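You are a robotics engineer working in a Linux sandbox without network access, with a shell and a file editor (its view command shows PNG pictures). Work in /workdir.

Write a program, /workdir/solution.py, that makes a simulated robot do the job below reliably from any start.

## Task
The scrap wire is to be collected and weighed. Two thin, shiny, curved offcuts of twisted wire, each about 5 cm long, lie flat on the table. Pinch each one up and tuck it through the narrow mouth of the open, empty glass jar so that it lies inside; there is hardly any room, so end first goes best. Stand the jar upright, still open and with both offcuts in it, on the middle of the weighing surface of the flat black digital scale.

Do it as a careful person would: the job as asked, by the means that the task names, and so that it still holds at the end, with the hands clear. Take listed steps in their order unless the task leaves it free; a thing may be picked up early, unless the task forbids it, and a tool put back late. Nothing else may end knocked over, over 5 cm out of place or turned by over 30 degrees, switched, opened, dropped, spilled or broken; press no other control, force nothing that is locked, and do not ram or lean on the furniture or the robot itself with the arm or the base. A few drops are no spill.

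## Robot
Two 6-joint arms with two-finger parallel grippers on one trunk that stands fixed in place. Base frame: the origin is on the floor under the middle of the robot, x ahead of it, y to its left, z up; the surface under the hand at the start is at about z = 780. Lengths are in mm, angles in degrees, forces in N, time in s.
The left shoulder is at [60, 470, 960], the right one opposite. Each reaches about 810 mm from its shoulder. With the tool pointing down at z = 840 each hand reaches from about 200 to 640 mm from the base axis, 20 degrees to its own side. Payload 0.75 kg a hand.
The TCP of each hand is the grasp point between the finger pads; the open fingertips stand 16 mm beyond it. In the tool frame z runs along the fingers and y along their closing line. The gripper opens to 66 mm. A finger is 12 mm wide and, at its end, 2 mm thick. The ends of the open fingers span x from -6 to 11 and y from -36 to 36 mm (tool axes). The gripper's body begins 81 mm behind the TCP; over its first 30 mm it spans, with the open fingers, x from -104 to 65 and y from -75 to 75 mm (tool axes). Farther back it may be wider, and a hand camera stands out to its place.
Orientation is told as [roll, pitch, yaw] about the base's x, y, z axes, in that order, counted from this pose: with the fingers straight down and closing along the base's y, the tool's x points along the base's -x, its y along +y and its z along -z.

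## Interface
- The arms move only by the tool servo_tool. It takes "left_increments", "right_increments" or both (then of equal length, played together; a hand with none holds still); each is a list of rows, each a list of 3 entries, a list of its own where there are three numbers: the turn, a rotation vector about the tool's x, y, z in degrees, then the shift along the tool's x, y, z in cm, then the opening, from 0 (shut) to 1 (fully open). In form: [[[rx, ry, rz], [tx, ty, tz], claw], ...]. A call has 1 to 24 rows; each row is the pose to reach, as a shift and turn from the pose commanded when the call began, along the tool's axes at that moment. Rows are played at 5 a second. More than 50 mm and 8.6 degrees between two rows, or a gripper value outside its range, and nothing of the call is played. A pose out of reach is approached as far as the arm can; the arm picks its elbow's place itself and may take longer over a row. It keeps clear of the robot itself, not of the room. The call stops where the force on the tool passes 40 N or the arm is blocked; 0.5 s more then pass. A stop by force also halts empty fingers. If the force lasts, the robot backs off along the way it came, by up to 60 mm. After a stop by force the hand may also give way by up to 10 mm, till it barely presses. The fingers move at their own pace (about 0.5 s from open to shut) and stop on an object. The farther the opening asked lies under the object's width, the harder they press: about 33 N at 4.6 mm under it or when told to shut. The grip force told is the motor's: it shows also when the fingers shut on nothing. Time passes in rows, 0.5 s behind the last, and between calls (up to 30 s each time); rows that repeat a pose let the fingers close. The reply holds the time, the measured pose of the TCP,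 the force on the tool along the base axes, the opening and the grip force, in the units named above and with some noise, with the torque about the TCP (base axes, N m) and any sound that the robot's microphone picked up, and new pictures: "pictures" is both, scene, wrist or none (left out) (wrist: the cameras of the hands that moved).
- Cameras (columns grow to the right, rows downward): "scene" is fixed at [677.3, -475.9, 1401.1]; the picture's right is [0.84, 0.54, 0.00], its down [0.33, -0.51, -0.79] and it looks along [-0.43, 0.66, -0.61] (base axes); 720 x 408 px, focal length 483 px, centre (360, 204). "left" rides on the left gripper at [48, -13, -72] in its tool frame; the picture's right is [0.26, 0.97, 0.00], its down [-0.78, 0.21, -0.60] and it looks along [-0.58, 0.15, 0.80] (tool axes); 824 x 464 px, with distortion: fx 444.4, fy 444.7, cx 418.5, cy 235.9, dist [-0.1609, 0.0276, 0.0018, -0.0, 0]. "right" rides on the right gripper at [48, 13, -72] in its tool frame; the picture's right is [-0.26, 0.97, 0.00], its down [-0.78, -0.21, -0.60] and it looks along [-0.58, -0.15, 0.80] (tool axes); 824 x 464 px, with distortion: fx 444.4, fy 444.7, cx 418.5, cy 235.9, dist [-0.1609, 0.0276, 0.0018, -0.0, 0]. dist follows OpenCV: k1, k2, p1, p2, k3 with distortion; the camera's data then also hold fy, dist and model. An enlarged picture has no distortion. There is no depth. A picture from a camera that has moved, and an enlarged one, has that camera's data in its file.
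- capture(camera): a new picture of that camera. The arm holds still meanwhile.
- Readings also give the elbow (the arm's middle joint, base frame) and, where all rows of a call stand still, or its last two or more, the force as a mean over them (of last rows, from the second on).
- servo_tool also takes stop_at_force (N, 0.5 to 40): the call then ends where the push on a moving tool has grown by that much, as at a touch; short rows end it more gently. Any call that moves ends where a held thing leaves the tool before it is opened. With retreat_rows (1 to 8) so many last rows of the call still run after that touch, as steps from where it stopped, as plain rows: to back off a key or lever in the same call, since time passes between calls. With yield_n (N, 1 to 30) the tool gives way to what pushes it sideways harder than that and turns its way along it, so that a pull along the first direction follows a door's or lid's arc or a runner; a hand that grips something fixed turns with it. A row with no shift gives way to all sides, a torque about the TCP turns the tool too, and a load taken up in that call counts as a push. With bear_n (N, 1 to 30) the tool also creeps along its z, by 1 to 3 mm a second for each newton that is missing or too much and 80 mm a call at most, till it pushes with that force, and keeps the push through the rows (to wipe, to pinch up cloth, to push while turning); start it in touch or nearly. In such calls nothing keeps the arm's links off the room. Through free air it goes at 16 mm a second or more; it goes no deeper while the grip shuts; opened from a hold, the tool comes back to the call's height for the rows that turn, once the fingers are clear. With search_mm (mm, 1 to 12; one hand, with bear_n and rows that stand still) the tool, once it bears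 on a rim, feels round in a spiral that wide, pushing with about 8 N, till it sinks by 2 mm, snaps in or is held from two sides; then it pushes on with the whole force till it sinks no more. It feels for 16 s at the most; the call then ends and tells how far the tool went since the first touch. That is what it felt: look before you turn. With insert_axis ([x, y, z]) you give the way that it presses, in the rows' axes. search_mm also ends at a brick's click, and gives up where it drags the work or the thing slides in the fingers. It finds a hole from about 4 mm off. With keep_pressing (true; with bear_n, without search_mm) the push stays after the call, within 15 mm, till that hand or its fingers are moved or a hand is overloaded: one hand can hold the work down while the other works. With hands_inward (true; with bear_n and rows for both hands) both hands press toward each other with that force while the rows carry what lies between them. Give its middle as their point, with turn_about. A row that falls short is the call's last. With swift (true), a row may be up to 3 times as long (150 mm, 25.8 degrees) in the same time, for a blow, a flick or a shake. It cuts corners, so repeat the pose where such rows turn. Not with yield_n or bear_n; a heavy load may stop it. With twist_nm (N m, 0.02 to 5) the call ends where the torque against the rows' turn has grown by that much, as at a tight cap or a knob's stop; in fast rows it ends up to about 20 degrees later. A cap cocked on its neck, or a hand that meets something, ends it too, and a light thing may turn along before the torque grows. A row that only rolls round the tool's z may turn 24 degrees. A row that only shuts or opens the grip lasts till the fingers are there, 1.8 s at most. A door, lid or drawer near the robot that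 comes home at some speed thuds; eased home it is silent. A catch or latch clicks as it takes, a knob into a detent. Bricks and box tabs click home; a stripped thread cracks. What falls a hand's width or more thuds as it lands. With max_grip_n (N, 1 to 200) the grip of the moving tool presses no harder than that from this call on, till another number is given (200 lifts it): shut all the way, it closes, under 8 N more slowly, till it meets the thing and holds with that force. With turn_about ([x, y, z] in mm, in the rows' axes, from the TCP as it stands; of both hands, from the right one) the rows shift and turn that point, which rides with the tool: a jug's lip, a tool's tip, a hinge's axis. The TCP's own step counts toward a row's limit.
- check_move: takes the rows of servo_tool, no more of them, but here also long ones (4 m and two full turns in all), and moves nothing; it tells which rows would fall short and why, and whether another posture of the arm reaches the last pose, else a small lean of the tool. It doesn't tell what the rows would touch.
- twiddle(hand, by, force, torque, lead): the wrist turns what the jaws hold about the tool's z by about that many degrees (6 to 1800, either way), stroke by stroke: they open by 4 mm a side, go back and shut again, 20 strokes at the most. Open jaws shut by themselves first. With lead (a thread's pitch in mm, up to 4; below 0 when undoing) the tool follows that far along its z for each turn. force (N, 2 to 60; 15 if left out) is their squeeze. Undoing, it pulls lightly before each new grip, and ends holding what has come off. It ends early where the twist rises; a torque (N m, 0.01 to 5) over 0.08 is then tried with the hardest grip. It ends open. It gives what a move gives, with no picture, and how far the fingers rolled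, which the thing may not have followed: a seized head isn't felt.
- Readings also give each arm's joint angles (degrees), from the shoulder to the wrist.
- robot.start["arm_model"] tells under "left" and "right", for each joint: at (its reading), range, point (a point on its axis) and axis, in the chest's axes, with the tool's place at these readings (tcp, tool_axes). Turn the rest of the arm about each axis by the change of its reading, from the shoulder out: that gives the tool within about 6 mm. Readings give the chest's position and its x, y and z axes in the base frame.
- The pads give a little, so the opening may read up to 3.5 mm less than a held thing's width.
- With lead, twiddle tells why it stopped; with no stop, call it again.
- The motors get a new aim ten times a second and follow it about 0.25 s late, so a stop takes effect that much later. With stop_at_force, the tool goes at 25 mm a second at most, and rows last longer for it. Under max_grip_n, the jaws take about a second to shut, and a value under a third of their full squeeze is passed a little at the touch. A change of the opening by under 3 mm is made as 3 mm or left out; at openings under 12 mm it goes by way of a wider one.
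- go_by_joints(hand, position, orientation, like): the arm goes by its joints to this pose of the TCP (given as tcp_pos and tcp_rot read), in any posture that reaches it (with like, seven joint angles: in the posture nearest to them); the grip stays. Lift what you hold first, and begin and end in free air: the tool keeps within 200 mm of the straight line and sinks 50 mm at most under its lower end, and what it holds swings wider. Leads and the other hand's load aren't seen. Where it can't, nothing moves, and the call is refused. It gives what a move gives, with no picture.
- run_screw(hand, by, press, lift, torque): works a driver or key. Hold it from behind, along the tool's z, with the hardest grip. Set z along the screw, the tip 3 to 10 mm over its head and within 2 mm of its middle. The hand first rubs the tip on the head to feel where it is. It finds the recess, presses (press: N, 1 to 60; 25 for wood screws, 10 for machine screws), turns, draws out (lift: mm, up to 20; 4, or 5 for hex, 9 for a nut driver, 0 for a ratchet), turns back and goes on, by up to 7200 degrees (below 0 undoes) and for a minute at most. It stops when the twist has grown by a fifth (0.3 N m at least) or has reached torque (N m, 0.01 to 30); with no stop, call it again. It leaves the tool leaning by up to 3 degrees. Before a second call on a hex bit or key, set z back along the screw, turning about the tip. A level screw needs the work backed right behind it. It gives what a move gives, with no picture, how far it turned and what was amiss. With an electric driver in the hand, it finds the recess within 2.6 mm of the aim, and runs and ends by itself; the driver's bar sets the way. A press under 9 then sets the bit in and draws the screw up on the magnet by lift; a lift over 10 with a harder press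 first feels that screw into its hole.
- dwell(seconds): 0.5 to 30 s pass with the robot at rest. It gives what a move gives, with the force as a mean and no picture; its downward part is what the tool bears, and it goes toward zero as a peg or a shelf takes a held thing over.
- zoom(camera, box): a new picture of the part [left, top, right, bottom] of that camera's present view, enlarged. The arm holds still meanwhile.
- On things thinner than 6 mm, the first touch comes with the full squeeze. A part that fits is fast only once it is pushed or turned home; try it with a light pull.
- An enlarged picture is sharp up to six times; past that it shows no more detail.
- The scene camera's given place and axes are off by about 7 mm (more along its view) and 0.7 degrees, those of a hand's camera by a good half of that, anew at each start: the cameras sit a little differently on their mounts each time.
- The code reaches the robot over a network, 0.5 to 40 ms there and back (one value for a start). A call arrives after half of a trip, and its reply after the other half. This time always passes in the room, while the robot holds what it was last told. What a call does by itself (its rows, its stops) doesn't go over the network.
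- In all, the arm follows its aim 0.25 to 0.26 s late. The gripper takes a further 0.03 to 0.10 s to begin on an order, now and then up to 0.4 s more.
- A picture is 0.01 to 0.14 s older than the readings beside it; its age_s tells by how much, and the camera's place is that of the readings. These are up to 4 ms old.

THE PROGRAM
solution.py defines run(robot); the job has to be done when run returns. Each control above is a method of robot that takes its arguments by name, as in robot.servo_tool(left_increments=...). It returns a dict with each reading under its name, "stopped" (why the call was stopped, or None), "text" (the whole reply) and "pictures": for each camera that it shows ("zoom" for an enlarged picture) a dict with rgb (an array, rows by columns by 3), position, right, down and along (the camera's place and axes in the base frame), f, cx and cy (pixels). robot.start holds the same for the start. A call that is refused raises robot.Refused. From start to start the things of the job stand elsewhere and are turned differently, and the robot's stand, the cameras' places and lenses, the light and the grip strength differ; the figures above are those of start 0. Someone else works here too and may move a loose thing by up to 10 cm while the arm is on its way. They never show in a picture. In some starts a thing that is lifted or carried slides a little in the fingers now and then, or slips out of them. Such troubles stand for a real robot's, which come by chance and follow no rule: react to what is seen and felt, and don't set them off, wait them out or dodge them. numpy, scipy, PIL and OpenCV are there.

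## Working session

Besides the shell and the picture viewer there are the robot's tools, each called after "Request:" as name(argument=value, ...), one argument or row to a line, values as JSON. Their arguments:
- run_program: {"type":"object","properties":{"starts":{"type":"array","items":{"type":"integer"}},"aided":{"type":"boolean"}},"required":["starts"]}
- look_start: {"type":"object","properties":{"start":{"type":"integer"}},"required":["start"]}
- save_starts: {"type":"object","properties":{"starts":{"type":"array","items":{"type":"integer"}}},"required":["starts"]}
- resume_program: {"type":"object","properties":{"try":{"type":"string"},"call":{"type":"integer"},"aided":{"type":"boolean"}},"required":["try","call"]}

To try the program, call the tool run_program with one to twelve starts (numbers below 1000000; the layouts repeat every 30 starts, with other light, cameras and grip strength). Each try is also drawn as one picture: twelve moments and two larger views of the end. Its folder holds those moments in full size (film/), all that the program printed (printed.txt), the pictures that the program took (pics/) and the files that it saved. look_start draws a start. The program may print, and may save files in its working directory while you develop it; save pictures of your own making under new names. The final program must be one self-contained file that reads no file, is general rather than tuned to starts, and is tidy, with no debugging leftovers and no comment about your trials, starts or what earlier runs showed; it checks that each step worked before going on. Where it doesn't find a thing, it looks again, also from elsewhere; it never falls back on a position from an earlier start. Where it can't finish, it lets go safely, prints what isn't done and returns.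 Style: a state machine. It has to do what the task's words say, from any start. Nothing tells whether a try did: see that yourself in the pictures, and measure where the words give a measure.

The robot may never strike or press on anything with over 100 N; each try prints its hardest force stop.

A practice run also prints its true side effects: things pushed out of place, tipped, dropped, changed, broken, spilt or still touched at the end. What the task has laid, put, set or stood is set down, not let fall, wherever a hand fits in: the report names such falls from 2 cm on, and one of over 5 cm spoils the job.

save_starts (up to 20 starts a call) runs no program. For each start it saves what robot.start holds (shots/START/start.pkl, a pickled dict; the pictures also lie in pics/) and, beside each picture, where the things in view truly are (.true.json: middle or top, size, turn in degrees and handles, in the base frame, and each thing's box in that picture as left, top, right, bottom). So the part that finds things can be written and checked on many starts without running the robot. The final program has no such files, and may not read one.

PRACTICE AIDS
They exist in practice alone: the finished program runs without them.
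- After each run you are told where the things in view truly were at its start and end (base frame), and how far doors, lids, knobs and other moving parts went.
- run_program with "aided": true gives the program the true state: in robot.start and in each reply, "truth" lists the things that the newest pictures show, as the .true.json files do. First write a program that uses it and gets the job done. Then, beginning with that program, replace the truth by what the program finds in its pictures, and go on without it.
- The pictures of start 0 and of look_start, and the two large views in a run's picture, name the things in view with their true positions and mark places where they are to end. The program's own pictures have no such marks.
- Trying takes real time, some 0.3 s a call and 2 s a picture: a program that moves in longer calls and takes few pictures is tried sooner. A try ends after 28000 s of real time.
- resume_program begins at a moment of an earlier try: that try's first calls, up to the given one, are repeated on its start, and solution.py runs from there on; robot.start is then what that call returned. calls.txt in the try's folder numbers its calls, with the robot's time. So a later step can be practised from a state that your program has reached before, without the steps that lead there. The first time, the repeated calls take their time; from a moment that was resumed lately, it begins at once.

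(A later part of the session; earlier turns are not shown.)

```bash
cd /workdir && cat src/d_view.py src/e_find.py
```

```text
# ---------------------------------------------------------------- pictures

class View:
    """A hand camera's picture, with the arm's posture when it was taken."""

    def __init__(self, arm, picture):
        self.arm, self.q, self.gap = arm, arm.q.copy(), arm.gap
        self.picture = picture
        self.rgb = picture["rgb"]
        place, axes = arm.read_pose(self.q)
        told = np.array([picture["right"], picture["down"], picture["along"]]).T
        self.mount_place = axes.T @ (picture["position"] - place)
        self.mount_axes = axes.T @ Rotation.from_matrix(told).as_matrix()

    def foreseen(self, q, gap):
        """The same camera in another posture, to tell what it would have in view."""
        view = copy.copy(self)
        view.q, view.gap = q, gap
        return view

    def camera(self):
        """True place and axes of the camera."""
        place, axes = self.arm.pose(self.q)
        return (place + axes @ (self.mount_place + self.arm.error[6:9]),
                axes @ self.mount_axes @ rotation(self.arm.error[9:12]))

    def _slopes(self, points):
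        """Directions to points, as right and down per unit along the view."""
        place, axes = self.camera()
        local = ((points - place) @ axes).astype(np.float32)
        return np.clip(local[..., :2] / np.maximum(local[..., 2:], 1e-3), -8, 8)

    def pixels(self, points):
        """The pixels of a raster of points, and which of these are in plain view."""
        slopes = self._slopes(points)
        x, y = np.moveaxis(slopes, -1, 0)
        k1, k2, p1, p2, k3 = np.float32(self.picture.get("dist", np.zeros(5)))
        r2 = x * x + y * y
        swell = 1 + r2 * (k1 + r2 * (k2 + r2 * k3))
        f = self.picture["f"]
        u = f * (x * swell + 2 * p1 * x * y + p2 * (r2 + 2 * x * x)) + self.picture["cx"]
        v = (self.picture.get("fy", f) * (y * swell + 2 * p2 * x * y + p1 * (r2 + 2 * y * y))
             + self.picture["cy"])
        height, width = self.rgb.shape[:2]
        inside = (r2 < 2.2) & (u > 1) & (u < width - 2) & (v > 1) & (v < height - 2)
        hidden = cv2.remap(self._fingers(), 300 * slopes + 450, None, cv2.INTER_NEAREST)
        return np.where(inside[..., None], np.dstack([u, v]), -9).astype(np.float32), inside & (hidden == 0)

    def sample(self, points):
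        """The colours at a raster of points, and which of these are in plain view."""
        pixels, seen = self.pixels(points)
        colours = cv2.remap(self.rgb, pixels, None, cv2.INTER_LINEAR)
        return np.minimum(colours * self.arm.colour_gain, 255), seen

    def _fingers(self):
        """Mask of the fingers over the directions of view, with a small margin."""
        place, axes = self.arm.pose(self.q)
        mask = np.zeros((900, 900), np.uint8)
        for sense in (-1, 1):
            corners = (FINGER + [0, self.gap / 2, 0]) * [1, sense, 1]
            outline = np.int32(300 * self._slopes(place + corners @ axes.T) + 450)
            for first in range(0, len(outline) - 4, 4):
                cv2.fillConvexPoly(mask, cv2.convexHull(outline[first:first + 8]), 1)
        return cv2.dilate(mask, np.ones((11, 11), np.uint8))


class Grid:
    """A level raster: rows run along x, columns along y."""

    def __init__(self, low, high, cell):
        self.low, self.cell = np.array(low[:2], float), cell
        self.shape = tuple(np.ceil((np.array(high[:2]) - self.low) / cell).astype(int))

    @classmethod
    def around(cls, point, reach, cell):
        return cls(point[:2] - reach, point[:2] + reach, cell)

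    def place(self, index):
        return self.low + self.cell * np.asarray(index, float)

    def points(self, z):
        flat = self.place(np.moveaxis(np.indices(self.shape), 0, -1))
        return np.dstack([flat, np.full(self.shape, z)])


def blur(image, sigma):
    return cv2.GaussianBlur(np.asarray(image, np.float32), (0, 0), sigma)


def shrink(mask, cells):
    return cv2.erode(mask.astype(np.uint8), np.ones((2 * cells + 1,) * 2, np.uint8)) > 0


def is_wood(image):
    red, green, blue = np.moveaxis(blur(image, 1.2), -1, 0)
    return (red > 1.35 * green) & (red > 1.5 * blue) & (red > 25)


def is_black(image):
    red, green, blue = np.moveaxis(blur(image, 1.2), -1, 0)
    return (red < 1.35 * green) & (red > 0.9 * green) & (green < 1.3 * blue + 5) & (red < 185)


# ------------------------------------------------------------- calibration

def balance(arm, views):
    """Take the colour cast out of an arm's camera, going by the table where no glare pales it."""
    arm.colour_gain = np.ones(3, np.float32)
    points = Grid((280, -200), (560, 200), 4).points(TABLE)
    samples = [view.sample(points) for view in views if view.arm is arm]
    colours = np.vstack([blur(image, 1)[shrink(seen & (image.max(2) < 240), 1)] for image, seen in samples]) + 1
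    if len(colours) > 300:
        hues = colours / colours[:, 1:2]
        arm.colour_gain *= TABLE_HUE / np.median(hues[hues[:, 0] >= np.percentile(hues[:, 0], 70)], axis=0)


def grain(view):
    """Marks in the table's grain: their rough places, rays and descriptors."""
    grid = Grid((200, -350), (640, 420), 1.0)
    image, seen = view.sample(grid.points(TABLE))
    wood = shrink(is_wood(image) & seen, 2)
    shade = np.log(image.sum(2) + 20)
    detail = (blur(shade, 0.6) - blur(shade * wood, 8) / (blur(wood, 8) + 1e-4)) * wood
    sift = cv2.SIFT_create(1200, contrastThreshold=0.015, edgeThreshold=20)
    marks, codes = sift.detectAndCompute(np.clip(128 + 700 * detail, 0, 255).astype(np.uint8),
                                         shrink(wood, 2).astype(np.uint8))
    if len(marks) < 20:
        return None
    places = grid.place([mark.pt[::-1] for mark in marks]) - 0.25 * grid.cell
    eye, axes = view.camera()
    rays = (np.c_[places, np.full(len(places), TABLE)] - eye) @ axes
    return places.astype(np.float32), rays / rays[:, 2:], codes / length(codes)[:, None]


def shared_rays(one, other):
    """Rays of the marks that two views have in common."""
    likeness = one[2] @ other[2].T
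    for axis in (0, 1):
        likeness[np.abs(one[0][:, None, axis] - other[0][None, :, axis]) > 130] = 0
    second, best = np.partition(likeness, -2, axis=1)[:, -2:].T
    i = np.flatnonzero(1 - best < 0.64 * (1 - second))
    j = likeness.argmax(1)[i]
    if len(i) >= 15:
        fits = cv2.findHomography(one[0][i], other[0][j], cv2.RANSAC, 1.2)[1]
        if fits is not None and fits.sum() >= 15:
            keep = np.flatnonzero(fits)
            keep = keep[::len(keep) // 40 + 1]
            return one[1][i[keep]], other[1][j[keep]]
    return None


def calibrate(arms, views):
    """Fit the arms' errors so that all views agree on the table's grain.

    Returns the remaining disagreement, about in pixels, and the views that took part.
    """
    for arm in arms:
        balance(arm, views)
    marks = [grain(view) for view in views]
    pairs = [(i, j, *rays) for i, j in itertools.combinations(range(len(views)), 2)
             if marks[i] and marks[j] and (rays := shared_rays(marks[i], marks[j]))]
    if not pairs:
        return np.inf, []
    owners = np.concatenate([np.tile([i, j], (len(a), 1)) for i, j, a, _ in pairs]).T
    rays = np.stack([np.vstack([pair[k] for pair in pairs]) for k in (2, 3)])

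    def misfit(errors):
        for arm, error in zip(arms, errors.reshape(len(arms), -1)):
            arm.error = error
        eyes, axes = (np.array(part)[owners] for part in zip(*(view.camera() for view in views)))
        ways = apply(axes, rays)
        depth = (TABLE - eyes[..., 2]) / ways[..., 2]
        hits = eyes[..., :2] + ways[..., :2] * depth[..., None]
        return ((hits[0] - hits[1]) * (600 / depth.sum(0))[:, None]).ravel()

    spread = np.tile(Arm.ERROR_SPREAD, len(arms))
    errors = np.concatenate([arm.error for arm in arms])
    for outlier in (30, 20, 10, 5, 2, 1, 1, 1):
        miss = misfit(errors)
        slope = np.stack([(misfit(errors + nudge) - miss) / 1e-4
                          for nudge in 1e-4 * np.eye(len(errors))], 1)
        doubt = 1 + np.repeat(length(miss.reshape(-1, 2)) / outlier, 2)**2
        weighted = slope.T * (min(4, 6000 / len(miss)) / doubt)
        errors = errors - np.linalg.solve(weighted @ slope + np.diag(spread**-2.0),
                                          weighted @ miss + errors / spread**2)
    return np.median(np.abs(misfit(errors))), [views[i] for i in np.unique(owners)]


# ---------------------------------------------------------- finding things

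@dataclass
class Found:
    """A thing's place, which way its own x axis points, and how well it fits."""
    place: np.ndarray
    heading: float
    score: float
    tilt: float = 0.0       # how far it has tipped over towards its heading
    views: tuple = ()       # the pictures that show it best

    @property
    def axes(self):
        return turn(2, self.heading) @ turn(1, self.tilt)

    def world(self, local):
        return self.place + np.asarray(local, float) @ self.axes.T

    def local(self, points):
        return (points - self.place) @ self.axes


def evidence(views, grid, z, measure):
    """A measure of the pictures at height z, averaged with sharper views counting more."""
    total, weight = np.zeros(grid.shape, np.float32), np.zeros(grid.shape, np.float32)
    points = grid.points(z)
    for view in views:
        image, seen = view.sample(points)
        if seen.any():
            eye = view.camera()[0]
            share = shrink(seen, 2) * (eye[2] - z) / length(points - eye)**3 * 1e5
            image[~seen] = np.median(image[seen], axis=0)
            total += share * measure(image, grid.cell)
            weight += share
    return total / (weight + 0.02)


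def search(field, grid, z, pattern, reach, headings, count=1):
    """The best separate places of a pattern in a field."""
    cells = int(reach / grid.cell)
    offsets = Grid(-cells * grid.cell * np.ones(2), (cells + 0.5) * grid.cell * np.ones(2),
                   grid.cell).points(0.0)
    best, which = np.full(grid.shape, -9, np.float32), np.zeros(grid.shape)
    for heading in headings:
        on, off = (np.float32(part) for part in pattern(offsets @ turn(2, heading)))
        score = cv2.filter2D(field, -1, on / on.sum() - off / off.sum(),
                             borderType=cv2.BORDER_CONSTANT)
        which[score > best] = heading
        best = np.maximum(best, score)
    found = []
    for _ in range(count):
        i, j = np.unravel_index(best.argmax(), best.shape)
        found.append(Found(at_height(grid.place((i, j)), z), which[i, j], float(best[i, j])))
        cv2.circle(best, (int(j), int(i)), int(20 / grid.cell), -9, -1)
    return found


def wire_curve(along):
    """Points of an offcut in its own frame, from one end (-1) to the other (1)."""
    along = np.asarray(along, float)
    return np.stack([WIRE_HALF * along, WIRE_BOW * (0.5 - along**2), 0 * along], -1)


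WIRE = wire_curve(np.linspace(-1, 1, 13))


def wire_coordinates(local):
    """How far along an offcut points lie, and how many mm to one side of it."""
    along = local[..., 0] / WIRE_HALF
    return along, (local[..., 1] - wire_curve(along)[..., 1]) / np.hypot(1, 2 * WIRE_BOW * along / WIRE_HALF)


def wire_pattern(local):
    """The wire itself, against its flanks and where its ends would go on."""
    along, aside = np.abs(wire_coordinates(local))
    on = np.clip(1.8 - aside, 0, 1) * (along < 1)
    flanks = (aside > 3.2) & (aside < 6) & (along < 1)
    beyond = (aside < 2.5) & (along > 1.1) & (along < 1.3)
    return on, flanks + 3.0 * beyond


def sparkle(image, cell):
    """How far each spot stands out from the surface around it, from 0 to 1."""
    ground = cv2.medianBlur(image.astype(np.uint8), int(4.5 / cell) * 2 + 1)
    odd = blur(np.abs(np.log((image + 25) / (ground + 25.0))).mean(2), 0.7 / cell)
    return odd**2 / (odd**2 + (0.03 + 1.5 * blur(np.minimum(odd, 0.1), 6 / cell))**2)


def glitter(image, cell):
    """How strongly each spot's brightness ripples in every direction, from 0 to 1."""
    shade = blur(np.log(image.mean(2) + 25), 0.25 / cell)
    along_x, along_y = np.gradient(shade, cell)
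    xx, yy, xy = (blur(part, 0.9 / cell) for part in (along_x**2, along_y**2, along_x * along_y))
    ripple = (xx + yy) / 2 - np.hypot((xx - yy) / 2, xy)
    return ripple**2 / (ripple**2 + 0.04**4)


def wire_likeness(image, cell):
    """Sparkle and glitter together, but not in the cracks between boards."""
    crack = blur(image[..., 0], 0.7 / cell) < 0.45 * blur(image[..., 0], 10 / cell)
    return (sparkle(image, cell) + glitter(image, cell)) / 2 * shrink(~crack, int(2.5 / cell))


def find_wires(views, grid, count):
    """The likeliest offcuts on the table, best first; clutter to either side counts against one."""
    field = evidence(views, grid, WIRE_Z, wire_likeness)
    wires = []
    for rough in search(field, grid, WIRE_Z, wire_pattern, 36, range(0, 360, 8), count):
        near = Grid.around(rough.place, 42, 0.5)
        field = evidence(views, near, WIRE_Z, wire_likeness)
        wire, = search(field, near, WIRE_Z, wire_pattern, 36, rough.heading + np.arange(-8, 9, 2))
        along, aside = wire_coordinates(wire.local(near.points(WIRE_Z)))
        sides = [(np.abs(along) < 1) & (np.abs(aside - middle) < 4) for middle in (-8, 8)]
        wire.score -= max(field[side].sum() / (side.sum() + 1) for side in sides)
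        wires.append(wire)
    return sorted(wires, key=lambda wire: -wire.score)


def wires_in_jar(view, jar):
    """The two likeliest offcuts on the jar's floor, the second not counting the first's marks."""
    grid = Grid.around(jar.place, 36, 0.4)
    z = jar.place[2] + 6
    points, eye = grid.points(z), view.camera()[0]
    at_neck = eye + (points - eye) * (jar.place[2] + RING_HEIGHT - eye[2]) / (z - eye[2])
    floor, neck = (length((part - jar.place)[..., :2]) for part in (points, at_neck))
    field = evidence([view], grid, z, glitter) * (floor < JAR_RADIUS - 2) * (np.abs(neck - RING_RADIUS) > 4)
    wires = []
    for _ in range(2):
        wires += search(field, grid, z, wire_pattern, 36, range(0, 360, 4))
        trace = wires[-1].world(wire_curve(np.linspace(-1.05, 1.05, 60)))
        field[length(points[:, :, None] - trace).min(2) < 3] = 0
    return wires


def find_held(view, held):
    """Where a pinched offcut's points lie in the tool frame, given where they are expected."""
    nearest = length(held - TIP).argmin()
    ahead = held[min(nearest + 1, len(held) - 1)] - held[max(nearest - 1, 0)]
    normal = np.cross(held[0] - held[6], held[-1] - held[6])
    skew, slip, aside = (part[:, None] for part in choices(range(-30, 31, 3), range(-6, 7, 2), (-1.2, 0, 1.2)))
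    guesses = placed(held - held[nearest] + (slip * ahead / length(ahead))[:, None],
                     held[nearest] + aside * [0, 1, 0], rotation(skew * normal / length(normal)))
    pixels, seen = view.pixels(placed(guesses, *view.arm.pose(view.q)))
    middles = (pixels[:, 1:] + pixels[:, :-1]) / 2
    field = blur(glitter(view.rgb.astype(np.float32), 0.25), 5)
    shown = length(np.diff(pixels, axis=1)) / 4 * (seen[:, 1:] & seen[:, :-1])
    fit = (shown * (cv2.remap(field, middles, None, cv2.INTER_LINEAR) - 0.45)).sum(1)
    doubt = np.log1p((skew / 15)**2 + (slip / 3)**2)[:, 0]
    return guesses[np.argmax(fit - 1.2 * doubt)]


def gold(image, cell):
    red, green, blue = np.moveaxis(blur(image, 0.4 / cell), -1, 0)
    return np.clip(5 * (green - blue - 0.9 * np.abs(red - green)) / (green + 30), 0, 1)


def thin_gold(image, cell):
    """Gold in narrow bands only, so that the lid doesn't pass for the jar's ring."""
    disc = cv2.getStructuringElement(cv2.MORPH_ELLIPSE, (int(4.5 / cell) * 2 + 1,) * 2)
    return cv2.morphologyEx(gold(image, cell), cv2.MORPH_TOPHAT, disc)


def ring_pattern(local):
    aside = np.abs(length(local) - RING_RADIUS)
    return np.clip(2.2 - aside, 0, 1), (aside > 4) & (aside < 7)


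def lid_pattern(local):
    radius = length(local)
    return radius < LID_RADIUS - 1, (radius > LID_RADIUS + 2) & (radius < LID_RADIUS + 8)


RING = RING_HEIGHT * UP + RING_RADIUS * unit(np.arange(0, 360, 10))


def ring_in_view(views, feet):
    """The share of an upright jar's ring that the views would show, for each place of its foot."""
    return np.any([view.pixels(np.reshape(feet, (-1, 1, 3)) + RING)[1] for view in views], 0).mean(1)


def find_jar(views, grid, floor=TABLE):
    """The upright jar, told by its gold ring; its place is the middle of its foot."""
    z = floor + RING_HEIGHT
    jar, = search(evidence(views, grid, z, thin_gold), grid, floor, ring_pattern, 33, [0])
    near = Grid.around(jar.place, 40, 0.4)
    jar, = search(evidence(views, near, z, thin_gold), near, floor, ring_pattern, 33, [0])
    jar.score /= max(ring_in_view(views, jar.place)[0], 0.6)
    return jar


def milky(image, cell):
    """How much each spot looks like the jar's glass: paler than its surroundings, and not wood."""
    green = image[..., 1] + 5
    return np.clip(green / blur(green, 30 / cell) - 0.4, 0, 1) * ~is_wood(image)


def fit_fallen_jar(views, grid, floors, tilts, headings):
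    """The best fit of the ring and the glass of a jar that has tipped in one of these ways."""
    @functools.cache
    def layer(level, measure):
        return evidence(views, grid, 3.0 * level, measure)

    def mean_over(points, measure):
        return sum(np.roll(layer(round(z / 3), measure), (round(-x / grid.cell), round(-y / grid.cell)), (0, 1))
                   for x, y, z in points) / len(points)

    fits = []
    for floor, tilt, heading in itertools.product(floors, tilts, headings):
        jar = Found((floor + heel(tilt)) * UP, heading, 0.0, tilt)
        score = mean_over(jar.world(RING), thin_gold) * mean_over(jar.world([[0, 0, 25], [0, 0, 50]]), milky)
        foot = at_height(grid.place(np.unravel_index(score.argmax(), score.shape)), jar.place[2])
        fits.append(replace(jar, place=foot, score=float(score.max())))
    return max(fits, key=lambda jar: jar.score)


def heel(tilt):
    """How far the middle of a tipped jar's foot is over what it rests on."""
    return JAR_RADIUS * np.sin(np.radians(tilt))


def refit_fallen_jar(views, jar):
    tilts = [90] if jar.tilt == 90 else jar.tilt + np.arange(-6, 7, 3)
    return fit_fallen_jar(views, Grid.around(jar.world(40 * UP), 80, 0.8), [jar.place[2] - heel(jar.tilt)],
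                          tilts, jar.heading + np.arange(-9, 10, 3))


def find_jar_anyhow(views, grid):
    """The jar standing, leaning or lying on the table or the scale, or None."""
    floors = (TABLE, TABLE + SCALE_HEIGHT)
    standing = max((find_jar(views, grid, floor) for floor in floors), key=lambda jar: jar.score)
    if standing.score < 1.7 * JAR_SURE:
        fallen = refit_fallen_jar(views, fit_fallen_jar(views, grid, floors, (0, 18, 30, 42, 90), range(0, 360, 15)))
        if fallen.tilt > 10 and fallen.score > FALLEN_SURE:
            return fallen
    return standing if standing.score > JAR_SURE else None


def within_jar(point, jar):
    local = jar.local(point)
    return length(local[:2]) < JAR_RADIUS + 3 and -3 < local[2] < RING_HEIGHT


def find_lid(views, grid):
    field = evidence(views, grid, TABLE + LID_HEIGHT, gold)
    return search(field, grid, TABLE, lid_pattern, 36, [0])[0]


def box_distance(local, half, corner=0.0):
    """Distance outside a rectangle with rounded corners; below zero inside it."""
    over = np.abs(local[..., :2]) - half + corner
    return length(np.maximum(over, 0)) + np.minimum(over.max(-1), 0) - corner


def blackness(image, _):
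    """Above zero for black and below for wood, which counts more: a slanted view adds the scale's side."""
    return is_black(image) - 3.0 * is_wood(image)


def scale_pattern(inner, outer):
    def bands(local):
        out = box_distance(local, SCALE_HALF, SCALE_CORNER)
        return (out < 0) & (out > -inner), (out > 0) & (out < outer)
    return bands


def find_scale(views, grid):
    """The scale's top; its x axis points away from the display."""
    z = TABLE + SCALE_HEIGHT
    field = evidence(views, grid, z, blackness).clip(-1, 1) / 2
    scale, = search(field, grid, z, scale_pattern(90, 20), 165, range(0, 180, 4))
    near = Grid.around(scale.place, 160, 1.0)
    field = evidence(views, near, z, blackness).clip(-1, 1) / 2
    scale, = search(field, near, z, scale_pattern(8, 8), 150, scale.heading + np.arange(-4, 4.1, 0.5))
    light = evidence(views, near, z, lambda image, _: image.mean(2))
    local = scale.local(near.points(z))
    ends = [light[box_distance(local - [sense * DISPLAY_AT, 0, 0], DISPLAY_HALF) < 0].mean()
            for sense in (1, -1)]
    scale.heading = float(wrap(scale.heading + 180 * np.argmax(ends)))
    return scale


def scale_fits(views, scale):
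    """Whether the views show the scale where it is thought to be."""
    seen = find_scale(views, Grid.around(scale.place, 220, 3))
    askew = abs(wrap(2 * (seen.heading - scale.heading))) / 2
    return seen.score > SCALE_SURE and length(seen.place - scale.place) < 6 and askew < 8
```

```bash
cd /workdir && cat src/f_plan.py
```

```text
# ---------------------------------------------------------------- planning

def spaced(low, high, pitch):
    return np.linspace(low, high, int(abs(high - low) / pitch) + 2)


def finger_points(gap):
    """Points along the edges of both fingers, tool frame."""
    rings = (FINGER + [0, gap / 2, 0]).reshape(-1, 4, 3)
    one = np.vstack([np.linspace(a, b, count).reshape(-1, 3)
                     for a, b, count in zip(rings, rings[1:], (13, 3, 3))])
    return np.vstack([one, one * [1, -1, 1]])


BODY = np.vstack([np.transpose(choices(spaced(*x, 18), spaced(*y, 18), z)) for x, y, z in BODY_BOXES])
OPEN_RAY = np.array([-0.45, 0.0, 0.89])     # a hand camera's best view between open fingers
SHUT_RAY = np.array([-0.27, 0.0, 0.96])     # and past shut ones


def column_distance(outside, above):
    """Distance from a thing that stands on the table."""
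    return np.hypot(np.maximum(outside, 0), np.maximum(above, 0)) + np.minimum(np.maximum(outside, above), 0)


@dataclass
class Bench:
    """What is known to stand on the table."""
    jar: Found
    lid: Found
    scale: Found
    wires: list

    def distance(self, points, jar=True):
        """How near a set of points comes to the things that stand up from the table.

        The back of the bench, beyond the things of the job, counts as crowded.
        """
        z = points[..., 2] - TABLE
        back = max([self.scale.place[0] + 160] + [thing.place[0] + 70 for thing in [self.jar] + self.wires])
        gaps = [column_distance(box_distance(self.scale.local(points), SCALE_HALF), z - SCALE_HEIGHT),
                column_distance(length((points - self.lid.place)[..., :2]) - LID_RADIUS, z - LID_HEIGHT),
                column_distance(back - points[..., 0], z - 120),
                column_distance(points[..., 0] - STAND_X, points[..., 2] - STAND_Z) - 8]
        if jar:
            gaps.append(column_distance(length((points - self.jar.place)[..., :2]) - JAR_RADIUS,
                                        points[..., 2] - self.jar.place[2] - JAR_HEIGHT))
        return np.min(gaps, axis=(0, -1))

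    def clearance(self, place, axes, gap, jar=True):
        """How near the hand comes to anything, but for the fingers to the table."""
        body = placed(BODY, place, axes)
        return np.minimum.reduce([self.distance(body), body[..., 2].min(-1) - TABLE,
                                  self.distance(placed(finger_points(gap), place, axes), jar)])

    def free_spots(self, start):
        """Places on the open table before the robot, the roomiest and nearest to a start first."""
        x, y = choices(range(300, 481, 20), range(-200, 161, 20))
        spots = np.c_[x, y, np.full(len(x), TABLE)]
        others = [thing for thing in [self.jar] + self.wires if thing is not start]
        apart = np.min([length(spots - thing.place) for thing in others] + [np.full(len(x), 180)], 0)
        free = (self.distance(spots[:, None], False) > JAR_RADIUS + 20) & (apart > 80)
        return spots[free][np.argsort((0.15 * length(spots - start.place) - apart)[free])]


def shortfall(value, wanted):
    return np.maximum(wanted - value, 0) / wanted


@dataclass
class Pinch:
    """How to take an offcut: where along it, and the tool's axes in the offcut's frame."""
    arm: Arm
    along: float
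    axes: np.ndarray
    cost: float = 0.0

    def pose(self, wire):
        """The TCP's pose with the fingertips' lower edge on the table at the offcut."""
        axes = turn(2, wire.heading) @ self.axes
        edges = apply(axes[..., None, :, :], TIP + np.array([[-5.5, 0, 0], [5.5, 0, 0]]))
        low = edges[..., 2].min(-1)
        weight = np.exp((low[..., None] - edges[..., 2]) / 3)[..., None]
        contact = (edges * weight).sum(-2) / weight.sum(-2)
        contact[..., 2] = low + WIRE_Z - TABLE
        return wire.world(wire_curve(self.along)) - contact, axes

    def held(self):
        """The offcut's points in the tool frame, once the pads have lined it up."""
        tangent = bearing(wire_curve(self.along + 0.01) - wire_curve(self.along - 0.01))
        skew = wrap(2 * (bearing(self.axes[:, 1]) - 90 - tangent)) / 2
        spot = wire_curve(self.along)
        place, axes = self.pose(Found(np.zeros(3), 0.0, 1.0))
        return ((WIRE - spot) @ turn(2, skew).T + spot - place) @ axes


@dataclass
class Tuck:
    """How to let an offcut go: the TCP's offset from the jar's foot, and its axes."""
    offset: np.ndarray
    axes: np.ndarray
    hover: float    # this much higher, the offcut clears the rim
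    cost: float


def plan_tuck(arm, held, bench):
    """The best way to hang a held offcut end first into the jar, or None."""
    swing, lean, roll = choices(range(-60, 61, 15), range(20, 66, 5), range(-165, 180, 15))
    axes = tool_axes(arm.heading_to(bench.jar.place) + swing, lean, roll)
    wire = held @ inverse(axes)
    middle = wire[..., :2].mean(1)
    for step in range(2, 30):
        farthest = length(wire[..., :2] - middle[:, None]).argmax(1)
        middle += (wire[np.arange(len(wire)), farthest, :2] - middle) / (step + 1)
    radius = length(wire[..., :2] - middle[:, None]).max(1)
    fingers = finger_points(RELEASE_GAP) @ inverse(axes)
    outside = length(fingers[..., :2] - middle[:, None]) - (MOUTH_RADIUS - RIM_MARGIN)
    height = (np.minimum(8 * outside, RIM_MARGIN) - fingers[..., 2]).max(1)
    offset = np.c_[-middle, JAR_HEIGHT + height]
    depth = -(height + wire[..., 2].mean(1))
    hover = 10 - (height + wire[..., 2].min(1))
    place = bench.jar.place + offset
    room = np.minimum(arm.room_at(place, axes), arm.room_at(place + hover[:, None] * UP, axes))
    cost = (radius - 8) / 3 - depth / 10 + 3 * shortfall(room, 15)**2 + np.abs(swing) / 90
    cost[(radius > MOUTH_RADIUS - 7) | (room < 0) | (depth < 0)] = np.inf
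    for i in np.argsort(cost)[:40]:
        if cost[i] < np.inf and bench.clearance(place[i], axes[i], RELEASE_GAP, False) > 12:
            return Tuck(offset[i], axes[i], hover[i], cost[i])
    return None


def plan_sighting(arm, place, axes, jar):
    """A posture with the same axes, near a place and no lower, that has the jar's ring in view."""
    shifts = np.transpose(choices(range(-120, 121, 15), range(-120, 121, 15), (0, 30, 60)))
    shown = ring_in_view([arm.lens.foreseen(arm.joints(place, axes), arm.gap)], jar.place - shifts)
    q = arm.joints(place + shifts, axes)
    return q[np.argmax(np.where(arm.room(q) > 0, shown - length(shifts) / 300, -9))]


def possible_pinches(arms, wire, bench, misses):
    """Each way to pinch an offcut, with how far behind its middle the fingers take it.

    Ways like those that have missed before cost more.
    """
    behind, sense, skew, lean, roll, tilt = choices((-0.65, -0.45, -0.25, 0, 0.25, 0.45, 0.65), (-1, 1),
                                                    (-15, 0, 15), range(5, 41, 5), (0, 180), (-7, 0, 7))
    along = -sense * behind
    tangent = bearing(sense[:, None] * (wire_curve(along + 0.01) - wire_curve(along - 0.01)))
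    local = turn(2, tangent + skew) @ turn(0, tilt) @ tool_axes(0, lean, roll)
    place, axes = Pinch(None, along, local).pose(wire)
    plain = np.abs(skew) / 20 + np.abs(tilt) / 3 + np.abs(lean - 25) / 25 + (roll == 0)
    plain += sum(length(rotation_vector(miss.T @ axes)) < 18 for miss in misses)
    for arm in arms:
        top = arm.raised(place, axes)
        room = np.minimum(arm.room_at(place, axes), arm.room_at(top, axes) + 5)
        usable = np.flatnonzero(room > 0)
        clear = np.min([bench.clearance(spot[usable], axes[usable], gap) for spot, gap in (
            (place, PINCH_GAP), (place + LOOK_RISE * UP, LOOK_GAP), ((place + top) / 2, LOOK_GAP))], 0)
        cost = plain[usable] + 3 * shortfall(room[usable], 15)**2 + 8 * shortfall(clear, 25)**2
        for i, price in zip(usable[clear > 6], cost[clear > 6]):
            yield Pinch(arm, along[i], local[i], price), behind[i]


def plan_pinch(arms, wire, bench, misses=()):
    """The best way to pinch up an offcut, or None.

    It is one that leads straight on to the jar, unless another is so much easier that
    it is worth laying the offcut down somewhere better first.
    """
    ways = list(possible_pinches(arms, wire, bench, misses))
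    plans = [replace(pinch, cost=pinch.cost + abs(behind) + 3.5) for pinch, behind in ways]
    direct = [replace(pinch, cost=pinch.cost + 2 * abs(behind - 0.45)) for pinch, behind in ways if behind >= 0]
    for pinch in sorted(direct, key=lambda pinch: pinch.cost)[:40]:
        if tuck := plan_tuck(pinch.arm, pinch.held(), bench):
            plans.append(replace(pinch, cost=pinch.cost + tuck.cost))
    return min(plans, key=lambda pinch: pinch.cost, default=None)


def plan_laying(pinch, wire, bench):
    """Where to lay a pinched offcut so that it is easy to take again; else where it was."""
    arm = pinch.arm
    for spot in bench.free_spots(wire)[:60]:
        for swing in (0, 180, 30, 210, -30, 150):
            laid = Found(at_height(spot, WIRE_Z), arm.heading_to(spot) + swing, wire.score)
            place, axes = pinch.pose(laid)
            if arm.room_at(place, axes) > 8 and bench.clearance(place, axes, PINCH_GAP) > 12:
                again = plan_pinch([arm], laid, bench)
                if again and again.cost < 2:
                    return laid
                break
    return wire


def plan_view(arms, point, distance, bench, side=None):
    """An arm and a posture that look down on a point from a distance, or None.

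    The view comes from straight above, or a little from the side of a given heading.
    """
    swing, lean, roll = choices(range(-90, 91, 15), range(10, 51, 5), range(-170, 171, 10))
    ray = -UP if side is None else -turn(2, side) @ turn(1, 25) @ UP
    options = []
    for arm in arms:
        axes = tool_axes(arm.heading_to(point) + swing, lean, roll)
        place = point - distance * ray - axes @ arm.lens.mount_place
        q = arm.joints(place, axes)
        off = length(ray @ axes - OPEN_RAY) if arm.opening else 4 * length(ray @ axes - SHUT_RAY)
        cost = 8 * off + 2 * shortfall(arm.room(q), 15) + np.abs(q - arm.q).max(1) / 150
        cost[~(arm.room(q) > 0) | (off > 0.3)] = np.inf
        options += [(cost[i], arm, q[i]) for i in np.argsort(cost)[:20]
                    if cost[i] < np.inf and bench.clearance(place[i], axes[i], FULL_GAP) > 18]
    return min(options, key=lambda option: option[0])[1:] if options else None


@dataclass
class Carry:
    """How to take the jar by its neck and where to put it: the tool's axes at both ends."""
    arm: Arm
    goal: Found
    first: np.ndarray
    last: np.ndarray
    cost: float = 0.0


def neck_grip(jar, axes):
    """The TCP's place with the fingertips across the jar's neck, just over its ring."""
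    axes = jar.axes.T @ axes
    dip = 5.5 * np.abs(axes[..., 2:, 0])
    return jar.world((RING_HEIGHT + dip) * UP - axes @ (TIP - [0, 0, 5]) * [1, 1, 0] - (axes @ TIP) * UP)


def jar_way(foot, up, axes, goal, like):
    """The held jar's foot and the tool's axes on the way to over a goal.

    The jar is just high enough to clear the scale.  It takes on the goal's tilt as it
    goes, and turns till the fingers close along the same line as those of the given axes.
    """
    share = np.linspace(0, 1, 17)
    heading, tilt = bearing(up), np.degrees(np.arccos(min(up[2], 1)))
    tipping = (goal.tilt - tilt) * share
    tipped = turn(2, heading) @ turn(1, tipping) @ turn(2, -heading) @ axes
    spin = wrap(bearing(like[:, 1]) - bearing(tipped[-1, :, 1]))
    way = turn(2, spin * share) @ tipped
    ups = way @ axes.T @ up
    first, last = foot + RING_HEIGHT * up, goal.world(RING_HEIGHT * UP)
    feet = first + share[:, None] * (last - first) - RING_HEIGHT * ups
    feet[:, 2] = TABLE + SCALE_HEIGHT + 12 + heel(tilt + tipping)
    return feet, way


def plan_carry(arms, goal, bench):
    """The best way to take the jar to a goal, or None."""
    jar = bench.jar
    swing, twist, lean, roll = choices([0] if goal.tilt else range(-75, 76, 15),
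                                       range(-30, 31, 15) if jar.tilt else [0], range(10, 91, 5), (0, 180))
    plain = np.abs(lean - 20 - (jar.tilt + goal.tilt) / 3) / 20 + np.abs(swing) / 60 + np.abs(twist) / 30
    options = []
    for arm in arms:
        first, last = (pose.axes @ tool_axes(twist if pose.tilt else arm.heading_to(pose.place) + swing, lean, roll)
                       for pose in (jar, goal))
        start, end = neck_grip(jar, first), neck_grip(goal, last)
        at_ends = np.min([arm.room_at(place + rise * UP, axes)
                          for place, axes in ((start, first), (end, last)) for rise in (0, 45)], 0)
        order = np.argsort(plain + 4 * shortfall(at_ends, 15)**2)
        for i in order[at_ends[order] > 0][:60]:
            feet, way = jar_way(jar.place, jar.axes[:, 2], first[i], goal, last[i])
            places = np.vstack([start[i], feet + way @ first[i].T @ (start[i] - jar.place), end[i]])
            axes = np.vstack([way[:1], way, way[-1:]])
            room = min(at_ends[i], arm.room_at(places, axes).min())
            clear = bench.clearance(places[::2], axes[::2], FULL_GAP, False).min() if room > 0 else 0
            if clear > 4:
                cost = plain[i] + 0.7 * (roll[i] == 0) + 4 * shortfall(room, 15)**2 + 8 * shortfall(clear, 25)**2
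                options.append(Carry(arm, goal, first[i], last[i], cost))
    return min(options, key=lambda carry: carry.cost, default=None)


def plan_shift(arms, bench, tries=60):
    """A way to stand the jar elsewhere on the table, out of the offcuts' way, or None."""
    moves = []
    for spot in bench.free_spots(bench.jar)[:tries]:
        if length(spot - bench.jar.place) > 40 and (move := plan_carry(arms, Found(spot, 0.0, 1.0), bench)):
            moves.append(move)
            if move.cost < 2.5:
                break
    return min(moves, key=lambda move: move.cost, default=None)


def plan_righting(arms, bench):
    """A way to stand a fallen jar up, or to lay it so that this gets easier; or None."""
    best = plan_shift(arms, bench)
    if bench.jar.tilt < 90 or (best and best.cost < 4):
        return best
    for spot, heading in itertools.product(bench.free_spots(bench.jar)[:40:4], (180, 120, 240)):
        laid = Found(spot + heel(90) * UP - JAR_HEIGHT / 2 * unit(heading), heading, 1.0, 90)
        if move := plan_carry(arms, laid, bench):
            then = plan_shift(arms, replace(bench, jar=laid), 6)
            if then and then.cost < 2.5 and not (best and best.cost < move.cost + 1):
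                return move
    return best
```

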